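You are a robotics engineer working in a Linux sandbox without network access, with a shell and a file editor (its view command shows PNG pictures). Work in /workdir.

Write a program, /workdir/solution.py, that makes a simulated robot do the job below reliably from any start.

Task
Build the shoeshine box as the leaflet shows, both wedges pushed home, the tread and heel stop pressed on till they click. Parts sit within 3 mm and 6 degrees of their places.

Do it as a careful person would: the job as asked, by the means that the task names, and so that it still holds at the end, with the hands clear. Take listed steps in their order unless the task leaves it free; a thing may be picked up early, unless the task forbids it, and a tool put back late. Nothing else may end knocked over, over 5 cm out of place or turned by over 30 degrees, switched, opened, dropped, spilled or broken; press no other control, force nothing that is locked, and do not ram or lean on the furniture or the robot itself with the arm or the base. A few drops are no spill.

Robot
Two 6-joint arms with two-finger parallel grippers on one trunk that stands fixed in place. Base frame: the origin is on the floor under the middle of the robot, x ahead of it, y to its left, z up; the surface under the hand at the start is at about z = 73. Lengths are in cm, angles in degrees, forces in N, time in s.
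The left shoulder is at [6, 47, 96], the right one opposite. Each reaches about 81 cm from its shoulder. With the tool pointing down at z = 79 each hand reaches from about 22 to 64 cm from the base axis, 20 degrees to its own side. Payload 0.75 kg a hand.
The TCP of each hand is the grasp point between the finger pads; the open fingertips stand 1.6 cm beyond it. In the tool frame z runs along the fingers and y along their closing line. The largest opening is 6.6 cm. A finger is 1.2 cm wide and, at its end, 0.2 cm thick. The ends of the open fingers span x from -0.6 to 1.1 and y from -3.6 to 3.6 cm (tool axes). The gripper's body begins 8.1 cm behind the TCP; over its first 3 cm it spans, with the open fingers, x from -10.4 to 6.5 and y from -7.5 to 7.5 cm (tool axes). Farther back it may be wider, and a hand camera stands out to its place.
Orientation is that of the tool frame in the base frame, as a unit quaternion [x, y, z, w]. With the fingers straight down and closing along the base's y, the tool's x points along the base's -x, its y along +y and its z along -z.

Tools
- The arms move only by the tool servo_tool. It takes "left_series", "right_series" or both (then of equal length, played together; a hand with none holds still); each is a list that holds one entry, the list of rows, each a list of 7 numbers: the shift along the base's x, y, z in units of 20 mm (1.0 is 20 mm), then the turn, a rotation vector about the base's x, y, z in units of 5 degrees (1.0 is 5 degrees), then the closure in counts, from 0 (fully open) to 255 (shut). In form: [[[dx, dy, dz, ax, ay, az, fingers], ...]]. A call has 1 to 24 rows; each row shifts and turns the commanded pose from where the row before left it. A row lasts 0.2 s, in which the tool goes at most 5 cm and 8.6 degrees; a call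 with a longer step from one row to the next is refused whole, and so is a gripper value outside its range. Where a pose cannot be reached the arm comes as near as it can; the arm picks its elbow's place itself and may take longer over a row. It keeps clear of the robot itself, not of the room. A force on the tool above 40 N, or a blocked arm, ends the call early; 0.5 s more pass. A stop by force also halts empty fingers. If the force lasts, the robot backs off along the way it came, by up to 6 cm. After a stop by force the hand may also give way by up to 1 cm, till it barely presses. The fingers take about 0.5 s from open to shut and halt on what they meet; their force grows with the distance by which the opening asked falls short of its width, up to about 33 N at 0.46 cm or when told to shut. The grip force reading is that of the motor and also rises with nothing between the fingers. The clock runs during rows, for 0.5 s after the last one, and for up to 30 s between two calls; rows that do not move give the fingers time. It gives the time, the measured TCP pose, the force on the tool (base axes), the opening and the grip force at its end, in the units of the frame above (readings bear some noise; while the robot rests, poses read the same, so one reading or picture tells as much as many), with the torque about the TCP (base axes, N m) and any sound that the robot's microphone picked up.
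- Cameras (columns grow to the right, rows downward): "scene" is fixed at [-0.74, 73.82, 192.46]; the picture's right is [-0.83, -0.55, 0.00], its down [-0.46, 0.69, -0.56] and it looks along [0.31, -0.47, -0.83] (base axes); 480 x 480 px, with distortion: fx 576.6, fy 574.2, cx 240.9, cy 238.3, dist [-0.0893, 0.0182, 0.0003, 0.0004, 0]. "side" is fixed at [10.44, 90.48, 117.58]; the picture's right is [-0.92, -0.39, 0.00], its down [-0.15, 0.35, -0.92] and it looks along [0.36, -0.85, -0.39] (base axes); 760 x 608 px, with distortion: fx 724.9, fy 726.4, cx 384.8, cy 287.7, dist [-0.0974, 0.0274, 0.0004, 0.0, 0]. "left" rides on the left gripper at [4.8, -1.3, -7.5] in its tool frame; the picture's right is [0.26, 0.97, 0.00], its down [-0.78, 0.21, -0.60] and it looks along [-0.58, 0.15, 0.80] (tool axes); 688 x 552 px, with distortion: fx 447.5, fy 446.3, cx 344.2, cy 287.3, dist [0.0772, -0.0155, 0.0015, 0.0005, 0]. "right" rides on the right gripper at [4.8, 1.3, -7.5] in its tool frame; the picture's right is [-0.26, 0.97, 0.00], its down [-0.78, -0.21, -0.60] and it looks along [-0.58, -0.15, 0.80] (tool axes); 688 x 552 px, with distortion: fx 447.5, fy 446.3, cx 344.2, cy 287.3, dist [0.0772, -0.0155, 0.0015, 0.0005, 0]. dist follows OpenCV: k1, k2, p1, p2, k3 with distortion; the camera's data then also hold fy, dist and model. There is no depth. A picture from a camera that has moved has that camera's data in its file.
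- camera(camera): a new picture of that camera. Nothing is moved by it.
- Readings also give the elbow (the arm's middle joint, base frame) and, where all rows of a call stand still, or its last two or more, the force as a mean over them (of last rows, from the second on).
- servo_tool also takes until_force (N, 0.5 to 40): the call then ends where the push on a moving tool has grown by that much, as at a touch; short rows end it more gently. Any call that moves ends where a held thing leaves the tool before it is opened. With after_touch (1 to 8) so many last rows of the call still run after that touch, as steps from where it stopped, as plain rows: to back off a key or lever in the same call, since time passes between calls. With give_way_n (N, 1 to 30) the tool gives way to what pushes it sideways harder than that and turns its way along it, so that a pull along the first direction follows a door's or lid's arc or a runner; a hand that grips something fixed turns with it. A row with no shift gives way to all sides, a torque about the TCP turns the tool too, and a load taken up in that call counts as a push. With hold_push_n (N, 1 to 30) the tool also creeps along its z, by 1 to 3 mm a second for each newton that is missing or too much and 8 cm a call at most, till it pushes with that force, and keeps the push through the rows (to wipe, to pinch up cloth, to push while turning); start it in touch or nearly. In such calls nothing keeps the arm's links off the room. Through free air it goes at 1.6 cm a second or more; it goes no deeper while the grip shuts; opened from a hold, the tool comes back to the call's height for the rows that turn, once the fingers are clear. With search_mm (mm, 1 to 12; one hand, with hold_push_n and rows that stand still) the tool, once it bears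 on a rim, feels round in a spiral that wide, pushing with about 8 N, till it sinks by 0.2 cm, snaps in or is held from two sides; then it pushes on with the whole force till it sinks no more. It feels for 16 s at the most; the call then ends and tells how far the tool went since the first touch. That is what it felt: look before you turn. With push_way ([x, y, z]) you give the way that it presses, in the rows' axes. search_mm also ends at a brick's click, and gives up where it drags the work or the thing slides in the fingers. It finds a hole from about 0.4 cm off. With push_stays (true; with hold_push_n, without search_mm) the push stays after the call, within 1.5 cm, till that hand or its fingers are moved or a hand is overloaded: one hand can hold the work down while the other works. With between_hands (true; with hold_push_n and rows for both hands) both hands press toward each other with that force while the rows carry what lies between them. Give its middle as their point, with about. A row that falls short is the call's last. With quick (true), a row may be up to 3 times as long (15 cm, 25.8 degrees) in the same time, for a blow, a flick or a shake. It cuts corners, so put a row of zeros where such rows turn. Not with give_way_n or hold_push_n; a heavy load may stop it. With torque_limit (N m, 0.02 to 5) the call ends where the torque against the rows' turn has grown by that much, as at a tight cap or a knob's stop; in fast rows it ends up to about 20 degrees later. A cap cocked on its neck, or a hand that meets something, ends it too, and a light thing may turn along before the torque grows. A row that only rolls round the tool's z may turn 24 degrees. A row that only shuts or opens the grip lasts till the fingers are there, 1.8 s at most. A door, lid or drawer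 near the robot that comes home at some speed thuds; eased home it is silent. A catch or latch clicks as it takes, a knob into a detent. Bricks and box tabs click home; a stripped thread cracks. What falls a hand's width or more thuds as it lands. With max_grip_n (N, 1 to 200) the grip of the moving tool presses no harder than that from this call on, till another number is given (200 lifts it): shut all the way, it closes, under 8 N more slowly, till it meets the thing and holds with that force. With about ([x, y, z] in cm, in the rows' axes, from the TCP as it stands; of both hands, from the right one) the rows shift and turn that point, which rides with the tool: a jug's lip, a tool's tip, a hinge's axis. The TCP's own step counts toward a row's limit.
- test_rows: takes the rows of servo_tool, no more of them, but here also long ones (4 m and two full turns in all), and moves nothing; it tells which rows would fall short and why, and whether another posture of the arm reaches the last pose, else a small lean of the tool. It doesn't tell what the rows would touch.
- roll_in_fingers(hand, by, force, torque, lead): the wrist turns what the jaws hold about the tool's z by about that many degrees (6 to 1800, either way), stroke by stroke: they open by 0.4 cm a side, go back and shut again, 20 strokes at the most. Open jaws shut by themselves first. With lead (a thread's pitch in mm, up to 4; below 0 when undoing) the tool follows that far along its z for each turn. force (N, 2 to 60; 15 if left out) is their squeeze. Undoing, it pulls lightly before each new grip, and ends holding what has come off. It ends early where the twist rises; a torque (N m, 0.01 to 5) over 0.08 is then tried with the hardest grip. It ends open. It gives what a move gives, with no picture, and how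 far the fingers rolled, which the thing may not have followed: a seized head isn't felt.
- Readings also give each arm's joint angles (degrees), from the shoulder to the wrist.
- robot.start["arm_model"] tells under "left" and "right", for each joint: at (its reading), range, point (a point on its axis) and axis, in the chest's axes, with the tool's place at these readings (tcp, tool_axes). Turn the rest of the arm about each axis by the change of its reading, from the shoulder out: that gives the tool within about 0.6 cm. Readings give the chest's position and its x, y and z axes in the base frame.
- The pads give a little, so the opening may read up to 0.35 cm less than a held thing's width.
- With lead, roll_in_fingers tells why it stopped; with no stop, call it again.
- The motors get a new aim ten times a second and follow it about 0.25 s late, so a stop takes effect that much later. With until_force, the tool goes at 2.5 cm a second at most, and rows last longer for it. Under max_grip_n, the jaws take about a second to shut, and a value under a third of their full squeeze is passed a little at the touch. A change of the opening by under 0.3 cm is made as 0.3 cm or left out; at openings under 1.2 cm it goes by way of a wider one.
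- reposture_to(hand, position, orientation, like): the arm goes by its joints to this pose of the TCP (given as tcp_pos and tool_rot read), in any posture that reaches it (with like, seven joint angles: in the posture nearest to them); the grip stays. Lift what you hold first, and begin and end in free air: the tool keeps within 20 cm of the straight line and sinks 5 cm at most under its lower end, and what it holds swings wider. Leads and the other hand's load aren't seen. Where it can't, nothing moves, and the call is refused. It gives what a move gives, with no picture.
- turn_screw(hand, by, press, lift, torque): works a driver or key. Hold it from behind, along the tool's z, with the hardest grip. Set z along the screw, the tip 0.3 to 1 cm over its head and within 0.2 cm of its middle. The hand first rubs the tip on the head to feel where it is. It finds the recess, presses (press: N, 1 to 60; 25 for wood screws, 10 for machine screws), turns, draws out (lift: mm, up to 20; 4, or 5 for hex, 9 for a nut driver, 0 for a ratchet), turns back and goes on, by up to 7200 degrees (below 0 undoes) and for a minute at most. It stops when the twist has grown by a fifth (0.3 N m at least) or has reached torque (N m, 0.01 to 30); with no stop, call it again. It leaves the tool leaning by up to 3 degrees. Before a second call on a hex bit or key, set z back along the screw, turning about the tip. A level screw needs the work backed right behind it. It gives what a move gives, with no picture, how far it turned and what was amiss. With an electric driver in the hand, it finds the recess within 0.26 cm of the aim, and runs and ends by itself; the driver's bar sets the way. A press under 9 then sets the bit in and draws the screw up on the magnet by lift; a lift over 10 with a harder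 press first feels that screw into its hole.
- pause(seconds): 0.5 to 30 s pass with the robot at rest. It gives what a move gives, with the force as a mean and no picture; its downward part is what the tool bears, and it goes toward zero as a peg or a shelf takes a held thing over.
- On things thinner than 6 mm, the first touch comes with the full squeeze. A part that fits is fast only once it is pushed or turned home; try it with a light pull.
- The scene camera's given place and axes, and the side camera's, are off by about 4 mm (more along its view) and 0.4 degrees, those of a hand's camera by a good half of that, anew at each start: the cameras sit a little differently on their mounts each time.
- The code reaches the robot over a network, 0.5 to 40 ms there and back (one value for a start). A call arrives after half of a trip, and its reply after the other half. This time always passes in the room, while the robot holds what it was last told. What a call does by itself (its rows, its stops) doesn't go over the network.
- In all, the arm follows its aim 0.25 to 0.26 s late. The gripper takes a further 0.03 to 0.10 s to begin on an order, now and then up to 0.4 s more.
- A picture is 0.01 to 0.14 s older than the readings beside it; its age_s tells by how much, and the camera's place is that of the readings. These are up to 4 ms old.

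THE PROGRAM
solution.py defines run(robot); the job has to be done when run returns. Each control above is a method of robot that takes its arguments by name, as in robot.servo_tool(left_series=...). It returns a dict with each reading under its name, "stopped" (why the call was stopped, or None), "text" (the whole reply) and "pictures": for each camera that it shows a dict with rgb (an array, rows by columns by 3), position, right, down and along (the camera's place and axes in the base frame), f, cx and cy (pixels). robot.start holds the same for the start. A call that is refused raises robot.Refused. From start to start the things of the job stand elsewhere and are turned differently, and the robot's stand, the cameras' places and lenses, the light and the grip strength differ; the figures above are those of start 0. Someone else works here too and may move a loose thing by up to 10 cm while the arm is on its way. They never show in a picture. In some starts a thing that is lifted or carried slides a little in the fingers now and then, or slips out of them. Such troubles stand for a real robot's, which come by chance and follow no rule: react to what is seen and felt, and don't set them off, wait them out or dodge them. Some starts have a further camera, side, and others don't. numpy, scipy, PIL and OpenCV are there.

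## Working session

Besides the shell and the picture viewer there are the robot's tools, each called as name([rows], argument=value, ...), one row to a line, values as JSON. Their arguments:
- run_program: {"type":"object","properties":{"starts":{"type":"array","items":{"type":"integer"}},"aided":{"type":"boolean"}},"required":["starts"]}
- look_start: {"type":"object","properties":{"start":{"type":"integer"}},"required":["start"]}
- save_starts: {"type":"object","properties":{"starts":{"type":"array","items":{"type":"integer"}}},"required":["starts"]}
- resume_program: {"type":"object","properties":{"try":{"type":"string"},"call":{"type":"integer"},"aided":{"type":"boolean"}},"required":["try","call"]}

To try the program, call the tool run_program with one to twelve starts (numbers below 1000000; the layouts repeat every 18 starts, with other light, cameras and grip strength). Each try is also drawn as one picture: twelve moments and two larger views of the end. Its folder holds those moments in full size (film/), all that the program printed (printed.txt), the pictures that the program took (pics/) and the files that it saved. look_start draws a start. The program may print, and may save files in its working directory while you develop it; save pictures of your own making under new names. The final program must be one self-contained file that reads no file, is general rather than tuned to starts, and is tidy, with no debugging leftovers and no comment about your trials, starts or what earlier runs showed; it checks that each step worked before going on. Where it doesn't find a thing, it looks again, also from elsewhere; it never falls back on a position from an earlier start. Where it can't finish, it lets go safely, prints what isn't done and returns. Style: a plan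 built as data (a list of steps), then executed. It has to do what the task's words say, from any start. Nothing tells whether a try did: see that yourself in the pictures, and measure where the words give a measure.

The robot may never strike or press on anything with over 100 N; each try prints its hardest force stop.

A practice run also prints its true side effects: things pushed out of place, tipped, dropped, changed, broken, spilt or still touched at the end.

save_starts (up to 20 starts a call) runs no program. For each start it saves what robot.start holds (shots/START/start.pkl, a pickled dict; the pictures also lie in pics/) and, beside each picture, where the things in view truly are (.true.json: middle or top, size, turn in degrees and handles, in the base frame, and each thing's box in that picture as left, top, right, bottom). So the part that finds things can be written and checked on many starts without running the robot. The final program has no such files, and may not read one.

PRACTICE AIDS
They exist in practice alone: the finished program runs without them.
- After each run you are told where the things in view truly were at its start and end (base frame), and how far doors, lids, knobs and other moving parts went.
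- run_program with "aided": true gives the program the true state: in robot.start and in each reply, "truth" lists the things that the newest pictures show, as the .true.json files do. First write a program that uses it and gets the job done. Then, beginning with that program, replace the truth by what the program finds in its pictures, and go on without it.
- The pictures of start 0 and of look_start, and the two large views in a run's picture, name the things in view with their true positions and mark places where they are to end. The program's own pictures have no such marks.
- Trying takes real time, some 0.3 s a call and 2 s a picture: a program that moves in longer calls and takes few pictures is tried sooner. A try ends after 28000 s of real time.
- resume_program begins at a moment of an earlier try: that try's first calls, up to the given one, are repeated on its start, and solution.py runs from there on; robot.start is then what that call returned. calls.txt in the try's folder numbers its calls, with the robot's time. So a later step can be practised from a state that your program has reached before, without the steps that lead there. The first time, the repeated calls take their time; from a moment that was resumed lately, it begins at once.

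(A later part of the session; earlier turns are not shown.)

View /tmp/a.png

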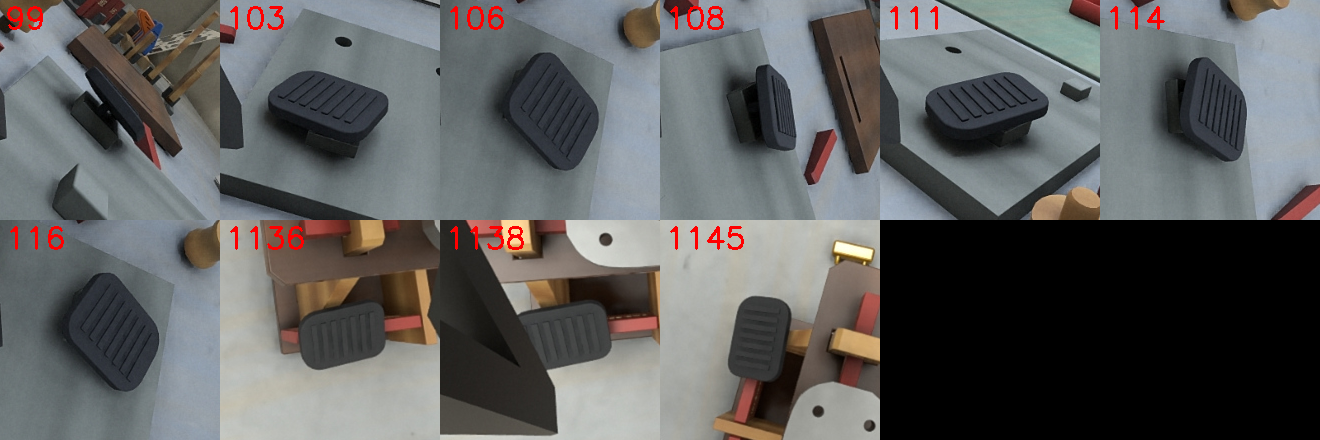

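```bash
cd /workdir && cat /tmp/ed.py && cat > /tmp/e.py <<'E'
exec(open('/tmp/ed.py').read())
sub('25','''            tries.append(frame(turns, np.c_[places, np.full(8000, height)]))
''','''            poses = frame(turns, np.c_[places, np.full(8000, height)])
            tries.append(poses[np.argsort(-scores(poses) + remoteness(poses[:, :3, 3], origin))[:2000]])
''')
sub('25','def hunt_by_colour(atlas, things, free, heights):','''def remoteness(points, origin):
    """How much less believable it is that a thing which was at the origin, if that is known, is now at the points."""
    return 0 if origin is None else 0.008 * np.maximum(np.linalg.norm((points - origin)[..., :2], axis=-1) - 15, 0)


def hunt_by_colour(atlas, things, free, heights, origin):''')
sub('25','''        return atlas.at(carry(poses, inside)).mean(-1) - 0.8 * atlas.at(carry(poses, around)).mean(-1)
''','''        within, without = (atlas.at(carry(poses, points)).mean(-1) for points in (inside, around))
        return within - 0.8 * without - remoteness(poses[..., :3, 3], origin)
''')
sub('25','np.argsort(-scores(poses) + remoteness(poses[:, :3, 3], origin))','np.argsort(-scores(poses))')
sub('25','''    return group.support * shown - (0.5 * max(abs(footing(things[0], known)) - 0.15, 0) if free else 0)
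''','''    if not free:
        return group.support * shown
    sunk = max([np.mean(other.distance(things[0].skin) < -0.15) for other in known], default=0)
    return group.support * shown - 0.5 * max(abs(footing(things[0], known)) - 0.15, 0) - sunk
''')
sub('25','''    if free and body[0].kind.reach > 5:
        things = moved(body, motion)
        wide = spread(things[0].pose, (0.8, 0.8, 0.8), (14, 4, 4))
        for better in scan(nearest_views(views, things, known, 5), Group(things, wide), known + things, 2):
            yield better @ motion, 0.25, 1.0
''','''    if free:
        for better in tumbles(views, moved(body, motion), known):
            yield better @ motion, 0.25, 1.0
''')
sub('25','''def guesses(views,''','''def tumbles(views, things, known):
    """The best few motions, tilts included, for bringing a body onto edges near it."""
    kind = things[0].kind
    lengths = np.hypot(np.roll(kind.half, 1), np.roll(kind.half, 2))
    wide = spread(things[0].pose, (0.8, 0.8, 0.8), np.minimum(55 / lengths, 25))
    return scan(nearest_views(views, things, known, 5), Group(things, wide), known + things, 2)


def guesses(views,''')
block('25','''    if belief < 0.62 and kind.reach > 4:
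        in_slot''','''def anywhere(''','''    motions = []
    if belief < 0.62 and kind.reach > 4:
        wide = spread(hint[0].pose, (9, 0.2, 0.1), (3, 0.5, 1)) if racked(hint[0], known) else lying(3.2, 14)
        motions += list(scan(nearest_views(views, hint, known, 5), Group(hint, wide), known + hint))
    if belief < 0.62 and free:
        motions += list(tumbles(views, hint, known))
    for motion in motions:
        things = moved(hint, motion)
        belief, best = max((belief, best), (tried(views, things, known, 0.1, 0.3 if free else 0.05, free), things),
                           key=lambda pair: pair[0])
        note("   scan", kind.name, belief, best[0].middle - hint[0].middle)
    return belief, best


''')
sub('25','def anywhere(views, atlas, bodies, known, free, heights):','def anywhere(views, atlas, bodies, known, free, heights, origin):')
sub('25','hunt_by_colour(atlas, alike, free, heights))','hunt_by_colour(atlas, alike, free, heights, origin))')
sub('25','''                belief = tried(views, things, known, lift, tilt, free) - 0.03 * (rank > 0) - 0.03 * tilt
''','''                belief = tried(views, things, known, lift, tilt, free) - 0.03 * (rank > 0) - 0.03 * tilt
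                belief -= remoteness(things[0].middle, origin)
''')
block('25','''    tries = [(belief + 0.07, things)''','''    belief, best = max(tries, key''','''    tries, origin = [(belief + 0.07, things) for belief, things in tries], hint[0].middle if hint else None
    tries.append(anywhere(views, atlas, bodies, known, free, [0, 1.4] if free else [0], origin))
    if free and max(belief for belief, _ in tries) < doubtful + 0.15:
        tops = [thing.skin[:, 2].max() - TABLE for thing in known if np.min(remoteness(thing.skin, origin)) == 0]
        raised = np.unique(np.round(tops)) if kind.colour == "grey" else np.arange(3, max(tops, default=0) + 1, 1.5)
        leaning = lying_ways(kind, (30, 60, 120, 150)) if kind.reach > 5 and kind.colour != "grey" else []
        for ways, heights in ((leaning, [0]), (bodies, raised[(raised > 2) & (raised < 23)])):
            if len(ways) and len(heights) and max(belief for belief, _ in tries) < sure:
                belief, things = anywhere(views, atlas, ways, known, free, heights, origin)
                tries.append((belief - 0.04, things))
''')
E
python /tmp/e.py && grep -n "^def motions" src/*.py && sed -i 's/    motions = \[\]/    others = []/; s/motions += list(/others += list(/; s/    for motion in motions:/    for motion in others:/' src/25_finding.py
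cat > /tmp/t2.py <<'E'
exec(open('/workdir/dev/lab.py').read())
def show(t): print('  ->',t.middle,heading(t.pose),np.degrees(np.arccos(t.pose[2,2])))
shop=ck('024_start39',116); V=list(views('024_start39',shop.rig.calibration,99,116).values())
t=shop.scene.of(TREAD)[0]; p=t.pose
for vs in (V[1:4],V[:3],V[3:]):
    t.pose=p; t0=time.process_time(); print(shop.find_again(vs,t),time.process_time()-t0); show(t)
print([taking_cost(shop,t,shop.scene.but(t))])
shop=ck('024_start43',1096); V=list(views('024_start43',shop.rig.calibration,1097,1150).values())
t=shop.scene.of(TREAD)[0]; print(t.middle); t.pose=at(*t.middle[:2],0,heading(t.pose))@t.kind.resting(np.eye(3))
for a in shop.arms: a.held=None
t0=time.process_time(); print(shop.find_again(V,t),time.process_time()-t0); show(t)
print([taking_cost(shop,t,shop.scene.but(t))])
E
python /tmp/t2.py
```

```text
def sub(f,a,b,c=1):
    import glob
    f=glob.glob('/workdir/src/'+f+'*')[0] if '/' not in f else f
    s=open(f).read(); assert a in s,(f,a); open(f,'w').write(s.replace(a,b) if c==0 else s.replace(a,b,c))

def block(f,start,end,new):
    import glob
    f=glob.glob('/workdir/src/'+f+'*')[0]; s=open(f).read(); a=s.index(start); b=s.index(end,a) if end else len(s)
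    open(f,'w').write(s[:a]+new+s[b:])
src/00_geometry.py:82:def motions(twists, pivot):
   0    hint tread 0.27 [-0.03 -0.1   0.05]
   0    scan tread 0.8 [0.42 0.83 0.28]
   0    scan tread 0.8 [0.42 0.83 0.28]
   0    found tread [0.87 0.77] [ 53.06 -35.61  75.66] [-0.23  0.01  0.97]
True 4.408324005
  -> [ 53.06 -35.61  75.66] 69.75652336159021 13.030649472209687
   0    hint tread 0.22 [-0.13 -0.1   0.12]
   0    scan tread 0.48 [0.48 0.54 0.52]
   0    scan tread 0.48 [0.48 0.54 0.52]
   0    found tread [0.55 0.72] [ 53.07 -35.63  75.66] [-0.21  0.02  0.98]
True 4.258769223
  -> [ 53.07 -35.63  75.66] 70.34887044449354 12.420922658343548
   0    hint tread 0.28 [-0.15 -0.17  0.12]
   0    scan tread 0.76 [0.44 0.81 0.31]
   0    scan tread 0.76 [0.44 0.81 0.31]
   0    found tread [0.83 0.72] [ 53.08 -35.63  75.69] [-0.22  0.01  0.98]
True 5.299566217000001
  -> [ 53.08 -35.63  75.69] 69.50241992474268 12.81649196545457
[np.float64(0.03947935267727462)]
[46.59 -6.65 97.94]
   0    hint tread 0.0 [0. 0. 0.]
   0    found tread [0.07 0.39 0.82] [47.79 -9.33 82.37] [0.01 0.43 0.9 ]
True 35.716758453000004
  -> [47.79 -9.33 82.37] 92.12684709353658 25.52690516147401
[np.float64(4.013433269989349)]
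```

```bash
cd /workdir && (timeout 1500 python /tmp/det2.py "range(0,18)" > /tmp/det2.out 2>&1 &) ; python dev/pecks.py 024; python dev/pecks.py 021; grep -n "checkpoint put in the tread" runs/024_start36/out.txt; awk '/checkpoint put in the tread/{f=1} /checkpoint put in the heel/{f=0} f' runs/024_start36/out.txt | grep -v "fit " | cut -c1-150 | head -60
```

```text
put in the end board 2 1 1 1 1 1 1 1 1 1 1 1 1 1 1 1
put in the side board 1 1 1 1 1 1 10! 1 1 1 1 1 2 1 1
put in the divider 1 1 2 2 1 1 1 2 1 1 1 1 1 1
put in the bridge 1 2 1 1 2 2 2
put in the wedge 2 2 2 1 1 1 4 1 1 1 1 2 2 3
put in the pillar 1 1 1 1 1 1 1 1 1 1 1 1 1 1
put in the footrest 1 1 1 1 1 1 1
put in the tread 10 2 1 1 1 1
put in the heel stop 1 1 1 1 1 5
put in the end board 1 1 3 2 1 1 1 6! 1 1 6 1 6 1 3 1 1 1 1
put in the side board 1 1 1 1 1 1 1 3 1 1 1 1 1 1 1 1 1
put in the divider 1 1 1 1 1 1 1 4 1 1 1 1 1 3 3 1
put in the bridge 1 2 1 1 1 1 2 1
put in the wedge 4 3 1 2 1 1 2 1 1 3 1 1 1 2 4 1
put in the pillar 1 1 1 1 1 1 1 1 1 1 1 1 1 1 1 1
put in the footrest 1 2 1 1 1 1 1 1
put in the tread 1 1 1 4 1 5 1 2
put in the heel stop 1 1 1 2 1 1 2 1
394:1213 ==== checkpoint put in the tread clock 2733.9 cpu 305
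1213 ==== checkpoint put in the tread clock 2733.9 cpu 305
1224    hint tread 0.7 [0.08 0.02 0.01]
1224    found tread [0.77 0.27] [ 39.22 -23.42  75.28] [-0. -0.  1.]
1224  grasp right tread 5.19 4.4 [ 0.68 -0.21 -0.71] [-0.05  0.7  -0.71] [ 49.23  41.31  57.41  35.8   52.92 -62.91]
1233   at grasp [-0.09 -0.1  -0.08 -0.05  0.26 -0.13]
1234   closed 3.42 4.4 [ 0.01  0.02 -0.03  0.2  -0.17 -0.  ]
1244   seen 3.28 [-0.33 -0.08 -0.03 -0.33 -0.02  0.03]
1259   seen 1.34 [ 0.06 -0.06  0.03  0.07 -0.09 -0.03]
1263   mouth 1.01 [-0.03  0.01 -0.   -0.03  0.02  0.  ]
1264   pecked 0.77 [ 0.1  -0.1   0.02  0.1  -0.05 -0.02] [-1.3, -1.1, 1.8]
1270   seen 1.09 [-0.23  0.02  0.04 -0.22  0.07 -0.04]
1271   mouth 1.11 [ 0.02  0.03 -0.01  0.02  0.02  0.01]
1272   pecked 0.76 [ 0.13 -0.01  0.02  0.13  0.   -0.02] [-2.0, -2.1, -1.0]
1279   seen 1.22 [ 0.16 -0.04 -0.03  0.16 -0.02  0.03]
1279   mouth 1.22 [ 0.16 -0.04 -0.03  0.16 -0.02  0.03]
1280   pecked 0.74 [ 0.32 -0.    0.02  0.32  0.   -0.02] [13.1, 15.5, 6.0]
1288   seen 1.07 [-0.02  0.03 -0.   -0.02  0.03  0.  ]
1289   mouth 1.3 [-0.12 -0.03  0.01 -0.12 -0.03 -0.01]
1290   pecked 0.73 [-0.11 -0.03  0.01 -0.11 -0.04 -0.01] [-4.5, -5.3, -0.2]
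1300   seen 1.27 [ 0.03  0.29 -0.    0.03  0.26  0.  ]
1303   mouth 1.05 [ 0.03  0.11  0.    0.03  0.12 -0.  ]
1304   pecked 0.6 [ 0.16  0.16  0.02  0.16  0.15 -0.02] [11.5, 13.0, 3.2]
1314   seen 1.47 [ 0.09 -0.22  0.03  0.09 -0.2  -0.03]
1317   mouth 1.09 [-0.03 -0.05  0.   -0.03 -0.06 -0.  ]
1318   pecked 0.72 [ 0.17 -0.16  0.02  0.17 -0.12 -0.02] [-0.2, -1.9, 2.7]
1325   seen 1.01 [ 0.26  0.19 -0.03  0.26  0.15  0.03]
1330   mouth 1.18 [ 0.07  0.17 -0.01  0.07  0.18  0.01]
1331   pecked 0.75 [ 0.28  0.09  0.02  0.28  0.1  -0.02] [6.4, 6.3, 4.0]
1337   seen 1.45 [-0.04 -0.18  0.02 -0.04 -0.17 -0.02]
1338   mouth 1.03 [-0.09 -0.13 -0.01 -0.09 -0.13  0.01]
1339   pecked 0.8 [ 0.11 -0.12  0.03  0.11 -0.1  -0.03] [3.8, 4.8, 2.5]
1347   seen 1.21 [ 0.27 -0.09 -0.01  0.27 -0.09  0.01]
1352   mouth 1.2 [ 0.03 -0.   -0.01  0.03 -0.02  0.01]
1353   pecked 0.81 [ 0.24 -0.18  0.02  0.24 -0.15 -0.02] [12.3, 12.4, 4.5]
1360   seen 1.16 [-0.14  0.01  0.   -0.14  0.   -0.  ]
1363   mouth 1.23 [-0.09  0.08  0.   -0.09  0.08 -0.  ]
1364   pecked 0.33 [-0.07  0.2   0.   -0.07  0.2  -0.  ] [-6.0, -5.8, -1.8]
1365   pushed 0.23 [-0.    0.15  0.02 -0.    0.15 -0.02] [-9.6, -10.8, -2.0]
1366   pushed 0.26 [-0.01  0.11  0.01 -0.01  0.14 -0.01] [-7.5, -7.7, -1.3]
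1367   pushed 0.21 [ 0.05  0.09  0.03  0.05  0.1  -0.03] [-0.2, 0.4, 0.5]
1376  MISFIT tread [-0.06 -0.05  0.09 -0.06 -0.05  0.09] [0.3  0.09 0.06] 0.81
```

```bash
cd /workdir && cat > /tmp/e.py <<'E'
exec(open('/tmp/ed.py').read())
sub('50','''        other, views = self.rig.other(arm), list(views)
        self.rig.grip(arm, WIDEST)
''','''        other, views = self.rig.other(arm), list(views)
        if not count:
            return views
        self.rig.grip(arm, WIDEST)
''')
sub('60','self.shop.picture(self.eye)], min(attempt, 1), 0.12 if attempt else 0.08)','self.shop.picture(self.eye)], 2 if attempt else 3, 0.12 if attempt else 0.08)')
E
python /tmp/e.py; cat src/30_motion.py src/40_planning.py
```

```text
# ---------------------------------------------------------------- driving the soft arms

SAG = np.array([(0.05, -0.36, 0.04, 0, -0.05, 0), (0, 1.74, 0.85, 2.3, 1.8, 0)])
FRICTION = np.array([(0.08, 0.07, 0.31, 0.08, 0.12, 0.08), (0, 0.84, 0.14, 0, 0, 0)])
STIFFNESS = np.array([1.25, 6.8, 8.0, 1.05, 2.0, 0.5])
WIDEST = 6.6
ROW_UNITS = np.array([2, 2, 2, 5, 5, 5])


class Arm:
    """What is known of one arm: its readings, the pose it was last told, and what it holds."""

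    def __init__(self, side, calibration):
        self.side, self.calibration, self.nominal = side, calibration, Linkage(side)
        self.q = self.opening = self.aim = self.held = self.grasp = self.grip = self.squeezed = None
        self.closure, self.trim, self.adrift = 0, np.zeros(6), True

    @property
    def linkage(self):
        return self.calibration[self.side]

    @property
    def tool(self):
        return self.linkage.forward(self.q)

    @property
    def slipped(self):
        return self.opening < max(self.squeezed - 0.7, self.squeezed / 2)

    @property
    def hold(self):
        """The grasp with which the part is truly held."""
        return replace(self.grip, pose=inverse(self.grasp))

    def solve(self, tool):
        return self.linkage.solve(tool)

    def read(self, reply):
        rotation = Rotation.from_quat(reply[self.side + "_tool_rot"]).as_matrix()
        self.q = self.nominal.solve(frame(rotation, reply[self.side + "_tcp_pos"]))
        joints = np.delete(reply[self.side + "_joint angles"], 2)
        if not np.abs(self.q - joints).max() < 0.3:
            self.q = joints
        self.opening = reply[self.side + "_opening"]
        if self.held:
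            self.held.pose = self.tool @ self.grasp

    def aim_for(self, q, way=0.0):
        """The pose to ask for, so that joints that are going this way (-1 to 1 each) come to read q."""
        load = -self.nominal.twists(q, carry(self.nominal.forward(q), -12 * Z))[2]
        lag = SAG[0] + SAG[1] * load - way * (FRICTION[0] + FRICTION[1] * np.abs(load)) + self.trim
        return self.nominal.forward(q - lag)

    def aim_to_push(self, tool, force):
        """The pose to ask for, so that the fingertips push with a force while the tool stands in a pose."""
        q = self.solve(tool)
        torques = np.degrees(self.linkage.twists(q, carry(tool, TIP * Z))[:3]).T @ force / 100
        return self.aim_for(q + torques / STIFFNESS, np.clip((self.solve(shifted(tool, unit(force))) - q) / 0.4, -1, 1))

    def aims_along(self, path, dwell):
        """Aims for a path of joint angles that make up for sag and friction, and then rest on its end."""
        way, aims = np.zeros(6), []
        for step, q in zip(np.diff(np.vstack([self.q, path]), axis=0), path):
            way = np.clip(way + step / 0.2, -1, 1)
            aims.append(self.aim_for(q, way))
        return aims + aims[-1:] * dwell + [self.aim_for(path[-1])]

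    def rows_to(self, aims):
        rows = []
        for aim in aims:
            for pose in between(self.aim, aim, 4.8, 8.3):
                rows.append([*(twist_to(self.aim, pose) / ROW_UNITS).tolist(), self.closure])
                self.aim = pose
        return rows


class Rig:
    """The robot's controls, with the readings kept up to date."""

    def __init__(self, robot):
        self.robot = robot
        self.calibration = {side: Linkage(side) for side in SIDES}
        self.arms = {side: Arm(side, self.calibration) for side in SIDES}
        self.reply, self.snaps = robot.start, 0
        for arm in self.arms.values():
            arm.read(robot.start)
            arm.aim = arm.aim_for(arm.q)

    def other(self, arm):
        return next(a for a in self.arms.values() if a is not arm)

    def call(self, control, **arguments):
        try:
            self.reply = getattr(self.robot, control)(**arguments)
        except self.robot.Refused as refusal:
            raise Trouble(f"{control} was refused: {refusal}") from refusal
        for arm in self.arms.values():
            arm.read(self.reply)
        self.snaps += str(self.reply.get("heard")).count("snap")
        note("  heard", self.reply["heard"]) if self.reply.get("heard") else None
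        return self.reply

    def picture(self, arm):
        picture = self.robot.camera(camera=arm.side)["pictures"][arm.side]
        return View(arm.side, picture, {a.side: (a.q, a.opening) for a in self.arms.values()}, self.calibration)

    def play(self, aims, **options):
        """Sends each arm through its aims. Returns why it was cut short, if it was."""
        series = {arm: arm.rows_to(poses) for arm, poses in aims.items()}
        count = max(map(len, series.values()))
        for arm, rows in series.items():
            rows += [[0] * 6 + [arm.closure]] * (count - len(rows))
        for first in range(0, count, 24):
            reply = self.call("servo_tool", **{f"{arm.side}_series": [rows[first:first + 24]]
                                               for arm, rows in series.items()}, **options)
            short = reply["stopped"] or next((key for key in reply if "out of reach" in key), None)
            if short:
                for arm in series:
                    arm.aim, arm.adrift = arm.nominal.forward(arm.q), True
                return short
        return None

    def anchor(self, arm):
        """Makes the pose that the arm was last told known exactly."""
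        aim = arm.aim_for(arm.q)
        self.call("reposture_to", hand=arm.side, position=aim[:3, 3].tolist(),
                  orientation=Rotation.from_matrix(aim[:3, :3]).as_quat().tolist())
        arm.aim, arm.adrift = aim, False

    def follow(self, arm, path, dwell=0):
        """Goes along a path of joint angles on which nothing should stop the arm."""
        short = self.play({arm: arm.aims_along(path, dwell)})
        if short:
            raise Trouble(f"the {arm.side} arm stopped: {short}")

    def line(self, arm, goal, step=1.0, start=None):
        """Joint angles along the straight way of the tool to a goal."""
        path = arm.solve(between(arm.tool if start is None else start, goal, step, 3 * step))
        if np.isnan(path).any():
            raise Trouble(f"the {arm.side} arm is too short")
        return path

    def slide(self, arm, goal, step=1.0):
        self.follow(arm, self.line(arm, goal, step), dwell=2)

    def settle(self, arm, goal, point=None, within=(0.1, 0.1, 0.15), step=1.0, tries=5):
        """Slides to a goal in free air, and corrects till a point that rides with the tool is where it should be."""
        local, trim = np.zeros(3) if point is None else carry(inverse(arm.tool), point), arm.trim
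        for attempt in range(tries):
            self.slide(arm, goal, step)
            if attempt and apart(arm.tool, goal)[0] > 0.85:
                arm.trim = trim
                self.slide(arm, arm.tool)
                raise Trouble(f"something is in the way of the {arm.side} hand")
            arm.trim = arm.trim + 0.45 * np.clip(arm.q - arm.solve(goal), -1, 1)
            if (np.abs(carry(arm.tool, local) - carry(goal, local)) < within).all():
                return

    def grip(self, arm, opening):
        closure = int(np.clip(round(255 * (1 - opening / WIDEST)), 0, 255))
        if closure != arm.closure:
            arm.closure = closure
            self.play({arm: [arm.aim] * 2})


# ---------------------------------------------------------------- ways to hold the parts

PAD = np.array([0.22, 0.0, 0.8])
TIP_CORNERS = np.array([(-0.35, 0, TIP), (0.8, 0, TIP)])
LEANS = np.arange(-60, 61, 7.5)


@dataclass
class Grasp:
    pose: np.ndarray
    width: float
    opening: float
    cost: float


def pointing(way, closing, pad, lowest=None):
    """The tool pose with its pads' middle at a point, or raised from there till its fingertips end at a height."""
    way = unit(way - (way @ closing) * closing)
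    pose = frame(np.c_[np.cross(closing, way), closing, way], pad)
    pose[:3, 3] -= pose[:3, :3] @ PAD
    if lowest is not None:
        pose[2, 3] += lowest - carry(pose, TIP_CORNERS)[:, 2].min()
    return pose


def grasps(closing, width, pads, lowest=None, leans=LEANS, gap=0.8, cost=0.0):
    """Grasps across one width at each pad point (x, y, z, cost), with every lean and both ways round."""
    return [Grasp(pointing(turn(closing, lean) @ -Z, sign * closing, pad[:3], lowest), width,
                  min(width + 2 * gap, WIDEST), cost + pad[3])
            for pad in pads for lean in leans for sign in (1, -1)]


def spaced(offsets, height, cost_per_cm):
    return [(x, 0, height, abs(x) * cost_per_cm) for x in offsets]


def nipping(closing, width, middle, depth, cost=0.0):
    """Grasps from all round that end with the fingertips a little beyond a point."""
    choices = grasps(closing, width, [(*middle, 0)], leans=np.arange(-180, 180, 7.5), cost=cost)
    return [Grasp(g.pose @ at(z=PAD[2] - TIP + depth), g.width, g.opening, g.cost) for g in choices]


def laid_over(height, choices):
    """Grasps that are given for a part as it lies on its side, with its origin so high over the table."""
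    return [replace(grasp, pose=frame(turn(X, -90)) @ at(z=-height) @ grasp.pose) for grasp in choices]


def by_strips(width, middle, along, gap):
    """Grasps for a board that lies flat, across the strip between a notch and its end."""
    return grasps(X, width, [(x, -along, 0, 0) for x in (-middle, middle)], 0.1, LEANS[1:-1], gap, 6)


GRASPS = {
    END: grasps(X, 3.0, [(0, 0, 15.6, 0)]) + grasps(Y, 1.2, [(0, 0, 14.4, 0), (0, 0, 11.5, 0.5)])
    + laid_over(0.6, by_strips(1.3, 7.35, 5.4, 0.2) + grasps(X, 3.0, [(0, -15.2, 0, 0)], 0.1, cost=12)),
    SIDE: grasps(Y, 0.9, spaced((0, -1.5, 1.5, -6.5, 6.5), 5.4, 0.4))
    + grasps(Y, 0.9, spaced((0, -6.5, 6.5), 6.15, 0.4), gap=0.45, cost=2) + laid_over(0.45, by_strips(1.84, 13.08, 1.8, 0.35)),
    DIVIDER: grasps(Y, 0.9, spaced((0, -2, 2, -3.5, 3.5), 5.4, 0.3)) + laid_over(0.45, by_strips(1.3, 7.35, 1.8, 0.2)),
    BRIDGE: grasps(Y, 5.5, spaced((0, -1.5, 1.5, -3, 3), 0, 1), lowest=0.3),
    WEDGE: grasps(Y, 1.0, [(-2.3, 0, 0, 0), (-0.8, 0, 0, 0)], lowest=0.2)
    + grasps(X, 5.6, [(0, 0, 0, 0)], lowest=0.15, leans=LEANS[4:-4], cost=4)
    + nipping(X, 5.6, (0, 0, 0.4), 0.0, 12),
    PILLAR: nipping(Y, 3.0, (0, 0, 2.2), 0.9) + nipping(Y, 3.0, (0, 0, 2.9), 0.7, 1),
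    FOOTREST: grasps(Y, 4.0, [(-1.0, 0, 0, 0)], lowest=0.18),
    TREAD: grasps(Y, 4.4, [(0, 0, 0, 0)], lowest=0.1) + grasps(Y, 4.4, [(0, 0, 0, 0)], lowest=0.3, gap=0.4, cost=3)
    + grasps(X, 6.2, [(0, 0, 0, 0)], lowest=0.1, cost=5) + nipping(X, 6.2, (0, 0, 0.35), 0.5, 12),
    HEEL: nipping(X, 4.0, (0, 0, 0.8), 0.3) + nipping(X, 4.0, (0, 0, 0.85), 0.0, 2) + nipping(Y, 1.4, (0, 0, 0.7), 0.45, 1)
    + laid_over(0.7, grasps(Y, 1.4, [(0, -0.7, 0, 0)], 0.3, LEANS[6:-6], cost=5)),
}
STRIP_GRASPS = [grasp for tilt in (0, -12, 12) for grasp in grasps(
    turn(Y, tilt) @ X, 1.84, [(x, y, 0, abs(y) / 4) for x in (-13.08, 13.08) for y in (0, -2, 2)],
    0.55, LEANS[2:-2:2], 0.35, abs(tilt) / 4)]


# ---------------------------------------------------------------- room to move

PARK = np.array([-5, -25, 110, 0, 90, 0.0])
EASY_LOW, EASY_HIGH = np.array([-100, -50, 58, -90, 35, -150]), np.array([100, 45, 130, 90, 105, 150])
HARD_LOW, HARD_HIGH = np.array([-120, -75, 30, -150, 14, -168]), np.array([120, 64, 152, 150, 119, 168])
FAR, SHUNNED = 4.0, 25
LOW_SPOTS = np.array([(-0.35, 0, TIP, 0.04), (0.8, 0, TIP, 0.04), (5.5, 0, -8.0, 1.85), (-9.6, 0, -11.2, 3.25)])
POKES = np.array([turn(Z, a) @ turn(Y, 180 - lean) @ turn(Z, roll)
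                  for lean in (0, 15, 30, 45) for a in range(0, 360, 20 if lean else 360) for roll in range(0, 360, 20)])


def strain(q):
    """How near joint angles come to the arm's limits: 0 when easy, endless when beyond them."""
    over = np.maximum((EASY_LOW - q) / (EASY_LOW - HARD_LOW), (q - EASY_HIGH) / (HARD_HIGH - EASY_HIGH)).clip(0)
    return np.where((over <= 1).all(-1), 4 * (over ** 2).sum(-1), np.inf)


def placed(poses, balls):
    centres = carry(poses, balls[..., :3])
    return np.concatenate([centres, np.broadcast_to(balls[..., 3:], centres.shape[:-1] + (1,))], -1)


def specks(points):
    return np.c_[points, np.zeros(len(points))]


def ball_gap(balls, others):
    gaps = np.linalg.norm(balls[..., None, :3] - others[:, :3], axis=-1) - balls[..., None, 3] - others[:, 3]
    return gaps.min((-1, -2))


def gap_to_base(arm, balls):
    level = np.linalg.norm((balls[..., :3] - arm.linkage.shoulder)[..., :2], axis=-1) - 8.5
    return (np.hypot(level.clip(0), (balls[..., 2] - 97).clip(0)) + level.clip(None, 0) - balls[..., 3]).min(-1)


def crowding(arm, q, opening):
    """How far the hand, where the robot takes it to be, comes into the room that the robot keeps round its body."""
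    hand = placed(arm.nominal.forward(q), hand_balls(arm.side, opening))
    fingers = hand[..., :-len(HAND_BALLS), :3]
    slab = STAND.distance(fingers.reshape(-1, 3)).reshape(fingers.shape[:-1]).min(-1)
    return np.maximum(0.9 - slab, (3.5 - gap_to_base(arm, hand)) / 3).clip(0)


class Scene:
    """The things that have been found, whatever else stands about, and the tool poses that have led to trouble."""

    def __init__(self):
        self.things, self.surroundings, self.shunned = [], None, []

    def of(self, *kinds):
        return [thing for thing in self.things if thing.kind in kinds]

    def but(self, *things):
        return [thing for thing in self.things if thing not in things]

    def gaps(self, balls, things):
        """For each set of balls, the least gap to the things, the surroundings, the robot's stand and the table."""
        centres, radii = balls[..., :3].reshape(-1, 3), balls[..., 3].ravel()
        gap = np.minimum(centres[:, 2] - radii - TABLE, FAR)
        low, high = centres.min(0) - radii.max() - FAR, centres.max(0) + radii.max() + FAR
        for thing in [STAND, *things]:
            if (thing.middle + thing.kind.reach > low).all() and (thing.middle - thing.kind.reach < high).all():
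                local = carry(inverse(thing.pose), centres)
                near = (np.abs(local - thing.kind.middle) - thing.kind.half).max(1) - radii < gap
                gap[near] = np.minimum(gap[near], thing.kind.distance(local[near]) - radii[near])
        if self.surroundings is not None:
            gap = np.minimum(gap, self.surroundings.distance(centres) - radii)
        return gap.reshape(balls.shape[:-1]).min(-1)

    def room(self, arm, path, opening, things, load=None):
        """The gap round an arm, and round a load given as balls in the tool frame, at each of a path's postures."""
        tools = arm.linkage.forward(path)
        hand = placed(tools, hand_balls(arm.side, opening))
        parts = [hand, link_balls(arm.linkage, path)] + ([] if load is None else [placed(tools, load)])
        return np.minimum(self.gaps(np.concatenate(parts, -2), things), gap_to_base(arm, hand))


def bulk(arm, q):
    """Balls that take in a whole arm, with its fingers and what they hold, for keeping the arms apart."""
    extra = [(0, 0, -4.5, 5.5), (0, 0, -0.5, 4)]
    if arm.held:
        skin = carry(arm.grasp, arm.held.kind.skin)
        extra += [(*point, 2) for point in skin[np.unique(np.round(skin / 3), axis=0, return_index=True)[1]]]
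    hand = np.vstack([HAND_BALLS * (1, SIDES[arm.side], 1, 1), extra])
    return np.concatenate([placed(arm.linkage.forward(q), hand), link_balls(arm.linkage, q)], -2)


def stepped(arm, stops, pace=1.0):
    """A path that runs through joint angles in short steps."""
    pieces = []
    for start, end in zip(stops, stops[1:]):
        far = apart(*arm.linkage.forward(np.array([start, end])))[0]
        pieces.append(np.linspace(start, end, int(max(np.abs(end - start).max() / 4.5, far / 2.2) / pace) + 2)[1:])
    return np.vstack(pieces)


def way_out(arm, q, gaps, random):
    """Postures that lead from a cramped one up into the open, each step where there is most room."""
    stops = [q]
    while len(stops) < 16 and gaps(stops[-1][None]).min() < 2.5:
        tool = arm.linkage.forward(stops[-1])
        twists = random.normal((0, 0, 0.6, 0, 0, 0), (0.6, 0.6, 0.4, 1.5, 1.5, 1.5), (40, 6))
        near = arm.solve(motions(twists, tool[:3, 3]) @ tool)
        kept = np.isfinite(strain(near))
        if not kept.any():
            break
        room = -np.log(np.exp(-gaps(near[kept])).sum(1))
        stops.append(near[kept][np.argmax(room + 0.4 * twists[kept, 2] - strain(near[kept]) / 8)])
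    return stops


def route(scene, arm, goal, other):
    """A path of joint angles to the goal that keeps clear of all things and of the other arm, or None."""
    things, random = scene.but(arm.held, other.held), np.random.default_rng(0)
    load = specks(carry(arm.grasp, arm.held.kind.skin)) if arm.held else None
    opening, obstacle = max(arm.opening, WIDEST * (1 - arm.closure / 255)), bulk(other, other.q)

    def gaps(path):
        return np.c_[scene.room(arm, path, opening, things, load), ball_gap(bulk(arm, path), obstacle) - 1.5]

    def over(ends):
        """The simplest way from one posture to another that gains room on leaving them."""
        tools, end_gaps = arm.linkage.forward(ends), gaps(ends)

        def free(path):
            if not np.isfinite(strain(path[1:-1])).all() and np.isfinite(strain(ends)).all():
                return False
            far = np.linalg.norm(arm.linkage.forward(path)[:, None, :3, 3] - tools[:, :3, 3], axis=-1)
            needed = np.minimum((end_gaps - 0.3 + 0.15 * far[..., None]).min(1), 1.8)
            return all((gaps(path[k::4]) >= needed[k::4]).all() for k in range(min(4, len(path))))

        def raised(k, lift, pull):
            inward = unit((arm.linkage.shoulder - tools[k, :3, 3]) * (1, 1, 0))
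            return arm.solve(shifted(tools[k], lift * Z + pull * inward))

        ways = [[]] + [[raised(0, a, a / 3), raised(1, b, b / 3)] for a, b in
                       ((3, 3), (7, 1), (1, 7), (7, 7), (13, 2), (2, 13), (13, 7), (7, 13), (13, 13), (20, 7), (7, 20))]
        for _ in range(80):
            middle = ends.mean(0) + random.normal((0, -14, 0, 0, 0, 0), (14, 12, 14, 12, 12, 12))
            first, last = (raised(k, random.uniform(0, 12), random.uniform(0, 8)) for k in (0, 1))
            ways.append([first, middle, last])
        paths = (stepped(arm, [ends[0], *way, ends[1]]) for way in ways if np.isfinite(way).all())
        return next((path for path in paths if free(path)), None)

    path = over(np.array([arm.q, goal]))
    if path is not None:
        return path
    first, last = (np.array(way_out(arm, q, gaps, random)) for q in (arm.q, goal))
    if all((gaps(stops) >= np.minimum(gaps(stops[:1]) - 0.05, 0.4)).all() for stops in (first, last)):
        path = over(np.array([first[-1], last[-1]]))
    if path is not None:
        return np.vstack([stepped(arm, [arm.q, *first], 0.5), path, stepped(arm, [last[-1], *last[::-1]], 0.5)])
    return None


def backed(tool, far=4.5):
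    """Where the tool stands before it takes hold, and after it has let go."""
    return frame(place=far * unit(Z - tool[..., :3, 2])) @ tool


def hold_costs(scene, arm, choices, poses, shifts, things=None):
    """The cost of each grasp on a thing at each pose, if the hand must also pass the shifts and back away.

    Without things, only the arm's reach counts.
    """
    tools = poses[:, None] @ np.array([grasp.pose for grasp in choices])
    stops = np.stack([tools, backed(tools, 2), backed(tools), *(shifted(tools, shift) for shift in shifts)])
    q = arm.solve(stops)
    lean, roll = np.degrees(np.arccos(np.clip(-tools[..., 2, 2], -1, 1))), np.abs(tools[..., 2, 1])
    cost = strain(q).max(0) + (lean / 40) ** 2 + np.where(roll < 0.65, 6 * roll, np.inf)
    cost[(lean > 75) | ((tools[..., 2, :3] @ LOW_SPOTS[:, :3].T - LOW_SPOTS[:, 3]).min(-1) + tools[..., 2, 3] < TABLE)] = np.inf
    for tool in scene.shunned:
        alike = np.abs((stops * tool)[..., 1:3].sum(-2)).min(-1) > 0.96
        cost += SHUNNED * (alike & (np.abs(stops - tool)[..., 3].max(-1) < 1.5)).any(0)
    if things is not None and np.isfinite(cost).any():
        open_to = np.broadcast_to([grasp.opening for grasp in choices], cost.shape)
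        kept = np.isfinite(cost)
        gap = np.min([scene.room(arm, stop[kept], open_to[kept], things) for stop in q], 0)
        cost[kept] += np.where(gap > 0.04, 12 * np.maximum(0.35 - gap, 0), np.inf) + 10 * crowding(arm, q[0][kept], open_to[kept])
    return cost


def best_poke(scene, arm, part, point, way, shift, obstacle=None):
    """The cost and the pose with which shut fingertips best come along a way to touch a part at a point, and shift it."""
    corners = carry(frame(POKES), [(x, y, 0) for x in (-0.57, 0.57) for y in (-0.2, 0.2)])
    ahead = corners @ way
    share = np.exp((ahead - ahead.max(1, keepdims=True)) / 0.08)
    touch = (corners * share[..., None]).sum(1) / share.sum(1)[:, None] * (1, 1, 0)
    touch += (ahead.max(1) - touch @ way)[:, None] * way
    poses = frame(POKES, point - POKES @ (PAD[0], 0, TIP) - touch)
    starts, ends = shifted(poses, -1.2 * way), shifted(poses, shift)
    q = arm.solve(np.stack([backed(starts), starts, ends, backed(ends)]))
    costs = (strain(q).max(0) + 6 * (1 - POKES[..., 2] @ unit(0.7 * way - Z)) + np.abs(q[1] - arm.q).max(1) / 150
             + 4 * np.abs(POKES[..., 2, 0] * way[2]))
    order = np.argsort(costs)[:np.isfinite(costs).sum()]
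    for some in np.array_split(order, len(order) // 50 + 1) if len(order) else ():
        gap = np.minimum(scene.room(arm, q[:2, some], 0.0, scene.things), scene.room(arm, q[2:, some], 0.0, scene.but(part))).min(0)
        if obstacle is not None:
            gap = np.minimum(gap, ball_gap(bulk(arm, q[:, some]), obstacle).min(0) - 1)
        if gap.max() > 0.15:
            total = costs[some] + np.where(gap > 0.15, 12 * np.maximum(0.35 - gap, 0), np.inf) + 10 * crowding(arm, q[1, some], 0.0)
            return total.min(), poses[some[total.argmin()]]
    return np.inf, None


def vantages(scene, arm, obstacle, point, distances):
    """Postures, clear of all things, from which the arm's camera sees a point between and beyond its fingers."""
    grid = np.array(list(itertools.product(range(0, 360, 20), (12, 27, 43, 60, 78), distances, range(0, 360, 30))), float)
    sight = turn(Z, grid[:, 0]) @ turn(Y, 90 + grid[:, 1]) @ turn(Z, grid[:, 3])
    eye = frame(sight, point - grid[:, 2:3] * sight[..., 2])
    q = arm.solve(eye @ inverse(frame(turn(Y, -24), (4.8, 1.3 * arm.linkage.sign, -7.5))))
    cost = strain(q) + np.abs(q - arm.q).max(1) / 150
    q, cost = q.reshape(-1, 12, 6), np.nan_to_num(cost, nan=np.inf, posinf=np.inf).reshape(-1, 12)
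    order = np.argsort(cost, 1)[:, :2]
    q, cost = np.take_along_axis(q, order[..., None], 1), np.take_along_axis(cost, order, 1)
    kept = cost < 4
    if kept.any():
        kept[kept] = ((scene.room(arm, q[kept], WIDEST, scene.things) > 2) & (crowding(arm, q[kept], WIDEST) == 0)
                      & (ball_gap(bulk(arm, q[kept]), obstacle) > 3.5))
    kept[:, 1] &= ~kept[:, 0]
    return q[kept], cost[kept]


def telling(view, thing, things, pivot):
    """How much a view tells of a thing's pose about a pivot, as an information matrix."""
    points, ways, weight = outline(view, thing, things, 40)
    sight = points - view.eye
    pull = unit(np.cross(ways, sight)) * view.matrix[0, 0] / np.linalg.norm(sight, axis=1, keepdims=True)
    twists = np.c_[pull, np.cross(points - pivot, pull) / 6]
    weight = weight / (1 + (np.linalg.norm(points - pivot, axis=1) / 8) ** 2)
    return (twists.T * weight) @ twists / 4
```

```bash
cd /workdir && cat > dev/final.py <<'E'
import glob, re, ast, builtins
src=''.join(open(f).read() for f in sorted(glob.glob('/workdir/src/*.py')))
src=''.join(l for l in src.splitlines(True) if not re.match(r'\s*(note|checkpoint)\(',l))
assert 'note(' not in src and 'checkpoint' not in src and 'traceback' not in src
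tree=ast.parse(src); open('/workdir/solution.py','w').write(src)
names=[n for n in ast.walk(tree) if isinstance(n,ast.Name)]; attrs={n.attr for n in ast.walk(tree) if isinstance(n,ast.Attribute) and isinstance(n.ctx,ast.Load)}
loaded={n.id for n in names if isinstance(n.ctx,ast.Load)}
for n in ast.walk(tree):
    if isinstance(n,(ast.FunctionDef,ast.ClassDef)) and n.name not in loaded|attrs|{'run'} and not n.name.startswith('__'): print('unused def',n.name)
    if isinstance(n,ast.FunctionDef):
        st={m.id for m in ast.walk(n) if isinstance(m,ast.Name) and isinstance(m.ctx,ast.Store)}|{a.arg for a in n.args.args}
        ld={m.id for m in ast.walk(n) if isinstance(m,ast.Name) and isinstance(m.ctx,ast.Load)}
        if st-ld-{'_','self'}: print('unused in',n.name,st-ld-{'_','self'})
    if isinstance(n,(ast.Import,ast.ImportFrom)):
        for a in n.names:
            if (a.asname or a.name) not in loaded: print('unused import',a.name)
    if isinstance(n,ast.Attribute) and isinstance(n.ctx,ast.Store) and n.attr not in attrs: print('unused attr',n.attr)
for n in tree.body:
    if isinstance(n,ast.Assign):
        for m in ast.walk(n):
            if isinstance(m,ast.Name) and isinstance(m.ctx,ast.Store) and m.id not in loaded: print('unused const',m.id)
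print(len(src),'bytes',len(src.splitlines()),'lines; over 120:',sum(len(l)>120 for l in src.splitlines()),'over 130:',sum(len(l)>130 for l in src.splitlines()))
E
python dev/final.py; cat src/00_geometry.py src/15_body.py; cat /tmp/det2.out
```

```text
unused in fit {'miss'}
unused in best_drag {'floor'}
unused in measure {'before'}
141417 bytes 2829 lines; over 120: 48 over 130: 9
"""Builds the shoeshine box of the leaflet with two arms and their hand cameras.

Lengths are in cm and angles in degrees, poses are 4 x 4 matrices in the base frame.
"""
import copy
import itertools
from contextlib import contextmanager, suppress
from dataclasses import dataclass, field, replace
from functools import cached_property

import cv2
import numpy as np
from scipy.ndimage import distance_transform_edt
from scipy.optimize import least_squares
from scipy.spatial import ConvexHull, cKDTree
from scipy.spatial.transform import Rotation

# ---------------------------------------------------------------- geometry

X, Y, Z = np.eye(3)
TABLE = 73.0


class Trouble(Exception):
    """A step did not come out as it should."""

    def __init__(self, text, missing=None):
        super().__init__(text)
        self.missing = missing


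def unit(v):
    v = np.asarray(v, float)
    return v / np.maximum(np.linalg.norm(v, axis=-1, keepdims=True), 1e-12)


def turn(axis, angle):
    """Rotation matrices about one axis, for any array of angles."""
    a = np.radians(np.asarray(angle, float))[..., None, None]
    k = np.cross(np.eye(3), axis)
    return np.eye(3) + np.sin(a) * k + (1 - np.cos(a)) * (k @ k)


def spin(vector):
    return turn(unit(vector), np.linalg.norm(vector))


def spin_of(rotation):
    return Rotation.from_matrix(rotation).as_rotvec(degrees=True)


def frame(rotation=np.eye(3), place=(0, 0, 0)):
    rotation, place = np.asarray(rotation, float), np.asarray(place, float)
    pose = np.zeros(np.broadcast_shapes(rotation.shape[:-2], place.shape[:-1]) + (4, 4))
    pose[..., :3, :3], pose[..., :3, 3], pose[..., 3, 3] = rotation, place, 1
    return pose


def at(x=0.0, y=0.0, z=0.0, yaw=0.0):
    return frame(turn(Z, yaw), np.stack(np.broadcast_arrays(x, y, z), -1))


def inverse(pose):
    back = np.swapaxes(pose[..., :3, :3], -1, -2)
    return frame(back, -(back @ pose[..., :3, 3:])[..., 0])


def carry(pose, points):
    return np.asarray(points, float) @ np.swapaxes(pose[..., :3, :3], -1, -2) + (
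        pose[:3, 3] if pose.ndim == 2 else pose[..., None, :3, 3])


def shifted(pose, shift):
    return frame(place=shift) @ pose


def nudged(pose, twist):
    """The pose after a shift (first three) and a turn about its own origin (last three), in base axes."""
    return frame(spin(twist[3:]) @ pose[:3, :3], pose[:3, 3] + twist[:3])


def motions(twists, pivot):
    """The motions that shift a pivot (first three of each twist) and turn about it (last three)."""
    turns = Rotation.from_rotvec(twists[:, 3:], degrees=True).as_matrix()
    return frame(turns, pivot + twists[:, :3] - turns @ pivot)


def twist_to(start, end):
    return np.r_[end[:3, 3] - start[:3, 3], spin_of(end[:3, :3] @ start[:3, :3].T)]


def apart(start, end):
    twist = twist_to(start, end)
    return np.linalg.norm(twist[:3]), np.linalg.norm(twist[3:])


def between(start, end, step=1.0, angle=3.0):
    """Poses along the straight way from start (left out) to end."""
    twist, (far, turned) = twist_to(start, end), apart(start, end)
    count = int(max(far / step, turned / angle)) + 1
    return np.array([nudged(start, twist * k / count) for k in range(1, count + 1)])


def heading(pose):
    return np.degrees(np.arctan2(pose[1, 0], pose[0, 0]))


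def wrapped(angle, period=360):
    return (angle + period / 2) % period - period / 2


# ---------------------------------------------------------------- kinematics

SIDES = {"left": -1, "right": 1}
UPPER_ARM, FOREARM, HAND, CRANK = 30.585, 30.0, 19.972, 11.228
FLANGE = turn(Y, 90)
FAULTS = np.array([1.5, 0.6, 0.6, 3.5, 2.5, 3.5, 0.1, 0.2, 0.15, 0.25, 0.4, 0.15, 0.15, 0.15, 0.2, 0.2, 0.2])


class Linkage:
    """An arm's kinematics, from joint readings to true poses.

    Its fault holds what the readings do not show, each in units of its usual size (FAULTS): the offsets
    of the six joints, shift and tilt of the arm's base, and shift and turn of its camera.
    """

    def __init__(self, side, fault=np.zeros(len(FAULTS))):
        self.side, self.sign, self.fault = side, SIDES[side], fault
        self.offsets, shift, tilt, lens_shift, lens_turn = np.split(fault * FAULTS, [6, 9, 11, 14])
        self.base = frame(spin([*tilt, 0]), shift + (6, -47 * self.sign, 96))
        self.shoulder, self.lens = self.base[:3, 3], frame(spin(lens_turn), lens_shift)

    def chain(self, q):
        """Tool pose, and a point on and the direction of each joint's axis."""
        s, q = self.sign, q + self.offsets
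        waist = self.base[:3, :3] @ turn(Z, s * q[..., 0])
        elbow = self.shoulder + (waist @ turn(Y, q[..., 1] + CRANK))[..., 2] * UPPER_ARM
        fore = waist @ turn(Y, q[..., 1] + q[..., 2] - 90)
        wrist = elbow + fore[..., 0] * FOREARM
        bent = fore @ turn(X, s * q[..., 3]) @ turn(Y, q[..., 4])
        tool = frame(bent @ turn(X, s * q[..., 5]) @ FLANGE, wrist + bent[..., 0] * HAND)
        base = np.broadcast_to(self.shoulder, elbow.shape)
        axes = [s * waist[..., 2], waist[..., 1], waist[..., 1], s * fore[..., 0], bent[..., 1], s * bent[..., 0]]
        return tool, np.stack([base, base, elbow, wrist, wrist, wrist], -2), np.stack(axes, -2)

    def forward(self, q):
        return self.chain(q)[0]

    def solve(self, tool):
        """Joint angles for tool poses, elbow up and wrist bent down; NaN where the arm is too short."""
        s, tool = self.sign, inverse(self.base) @ tool
        wrist = tool[..., :3, 3] - HAND * tool[..., :3, 2]
        cosine = ((wrist ** 2).sum(-1) - UPPER_ARM ** 2 - FOREARM ** 2) / (2 * UPPER_ARM * FOREARM)
        bend = np.arccos(np.where(np.abs(cosine) <= 1, cosine, np.nan))
        lean = (np.arctan2(np.hypot(wrist[..., 0], wrist[..., 1]), wrist[..., 2])
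                - np.arctan2(FOREARM * np.sin(bend), UPPER_ARM + FOREARM * cosine))
        swing = np.arctan2(wrist[..., 1], wrist[..., 0])
        fore = turn(Z, np.degrees(swing)) @ turn(Y, np.degrees(lean + bend) - 90)
        m = np.swapaxes(fore, -1, -2) @ tool[..., :3, :3] @ FLANGE.T
        angles = [s * swing, lean, bend, s * np.arctan2(m[..., 1, 0], -m[..., 2, 0]),
                  np.arccos(np.clip(m[..., 0, 0], -1, 1)), s * np.arctan2(m[..., 0, 1], m[..., 0, 2])]
        return np.degrees(np.stack(angles, -1)) + [0, -CRANK, CRANK, 0, 0, 0] - self.offsets

    def twists(self, q, point):
        """How a point that rides with the tool shifts and turns for one degree of each joint (6 x 6)."""
        _, pivots, axes = self.chain(q)
        return np.vstack([np.radians(np.cross(axes, point - pivots)).T, axes.T])

    def levers(self, q, camera):
        """How the camera, which has this pose, shifts and turns with each unit of the fault."""
        eye, tilts = camera[:3, 3], np.array([X, Y])
        tilting = np.c_[np.radians(np.cross(tilts, eye - self.shoulder)), tilts].T
        return np.c_[self.twists(q, eye), np.eye(6, 3), tilting, np.kron(np.eye(2), camera[:3, :3])] * FAULTS


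# ---------------------------------------------------------------- the robot's own shape

TIP = 1.7
FINGER_LEVELS = np.array([(TIP, -0.35, 0.8, 0.0, 0.2), (-3.9, -2.35, 2.8, 0.5, 2.7),
                          (-4.6, -2.5, 2.95, 0.6, 2.9), (-7.0, -1.7, 2.1, 1.0, 2.9)])


def finger_points(heights, grown=0.0):
    """Points round one finger's cross sections, with y counted outward from its pad, too close for a board between."""
    rows = [[np.interp(-z, -FINGER_LEVELS[:, 0], column) for column in FINGER_LEVELS.T] for z in heights]
    return np.array([(x, y, z + grown) for z, x0, x1, y0, y1 in rows
                     for y, step in ((y0 - grown / 2, 2.5), (y1 + grown, 0.85))
                     for x in np.linspace(x0 - grown, x1 + grown, max(int((x1 - x0) / step) + 2, 3))])


FINGER_SKIN = finger_points([TIP, 1.1, 0.5, -0.2, -1.0, -1.9, -2.9, -3.9, -4.6, -5.8])
FINGER_SHADE = np.unique(ConvexHull(finger_points(FINGER_LEVELS[:, 0], 0.2)).equations.round(4), axis=0)
HAND_BALLS = np.array(
    [(x, y, -8.65, 1.2) for x in (-2.0, -0.5, 1.0) for y in np.linspace(-6.4, 6.4, 9)]
    + [(3.6, 1.3, -8.5, 1.1), (5.5, 1.3, -8.0, 1.5), (-0.6, 0, -11.6, 3.0), (-0.3, 0, -15.5, 3.4), (0, 0, -20, 3.8),
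       (-4.5, 0, -12.2, 2.0), (-7.6, 0, -12.2, 2.9), (-9.6, 0, -11.2, 2.9)])


def hand_balls(side, opening):
    """Balls (x, y, z, radius) in the tool frame that stand for the fingers and the hand."""
    finger = np.c_[FINGER_SKIN, np.zeros(len(FINGER_SKIN))] + np.multiply.outer(opening, [(0, 0.5, 0, 0)])
    hand = np.broadcast_to(HAND_BALLS * (1, SIDES[side], 1, 1) + (0, 0, 0, 0.3), np.shape(opening) + HAND_BALLS.shape)
    return np.concatenate([finger, finger * (1, -1, 1, 1), hand], -2)


def link_balls(linkage, q):
    """Balls (x, y, z, radius) in the base frame that stand for the upper arm and the forearm."""
    pivots = linkage.chain(q)[1]
    steps = np.linspace(0.15, 1, 6)[:, None]
    spans = [pivots[..., k, None, :] * (1 - steps) + pivots[..., k + 1, None, :] * steps for k in (1, 2)]
    centres = np.concatenate(spans, -2)
    return np.concatenate([centres, np.full(centres.shape[:-1] + (1,), 4.0)], -1)


class Posture:
    """An arm as it truly stands."""

    def __init__(self, linkage, q, opening):
        self.linkage, self.q, self.opening, self.tool = linkage, q, opening, linkage.forward(q)

    def balls(self):
        hand = HAND_BALLS * (1, self.linkage.sign, 1, 1)
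        return np.vstack([np.c_[carry(self.tool, hand[:, :3]), hand[:, 3]], link_balls(self.linkage, self.q)])

    def hides(self, eye, points, own):
        hidden = np.zeros(len(points), bool)
        back = inverse(self.tool)
        for s in (1, -1):
            start, ends = (carry(back, p) * (1, s, 1) - Y * self.opening / 2 for p in (eye, points))
            here, there = (p @ FINGER_SHADE[:, :3].T + FINGER_SHADE[:, 3] for p in (start, ends))
            outer = here > 0
            with np.errstate(divide="ignore", invalid="ignore"):
                enter = np.where(there[:, outer] < 0, here[outer] / (here - there)[:, outer], 2).max(1)
                leave = np.where(there[:, ~outer] > 0, here[~outer] / (here - there)[:, ~outer], 1).min(1)
            hidden |= enter < leave
        if not own:
            balls, rays = self.balls(), points - eye
            length = np.linalg.norm(rays, axis=1, keepdims=True)
            along = rays / length @ (balls[:, :3] - eye).T
            off = ((balls[:, :3] - eye) ** 2).sum(1) - along ** 2
            hidden |= ((off < (balls[:, 3] + 0.4) ** 2) & (along > 0) & (along < length)).any(1)
        return hidden
```

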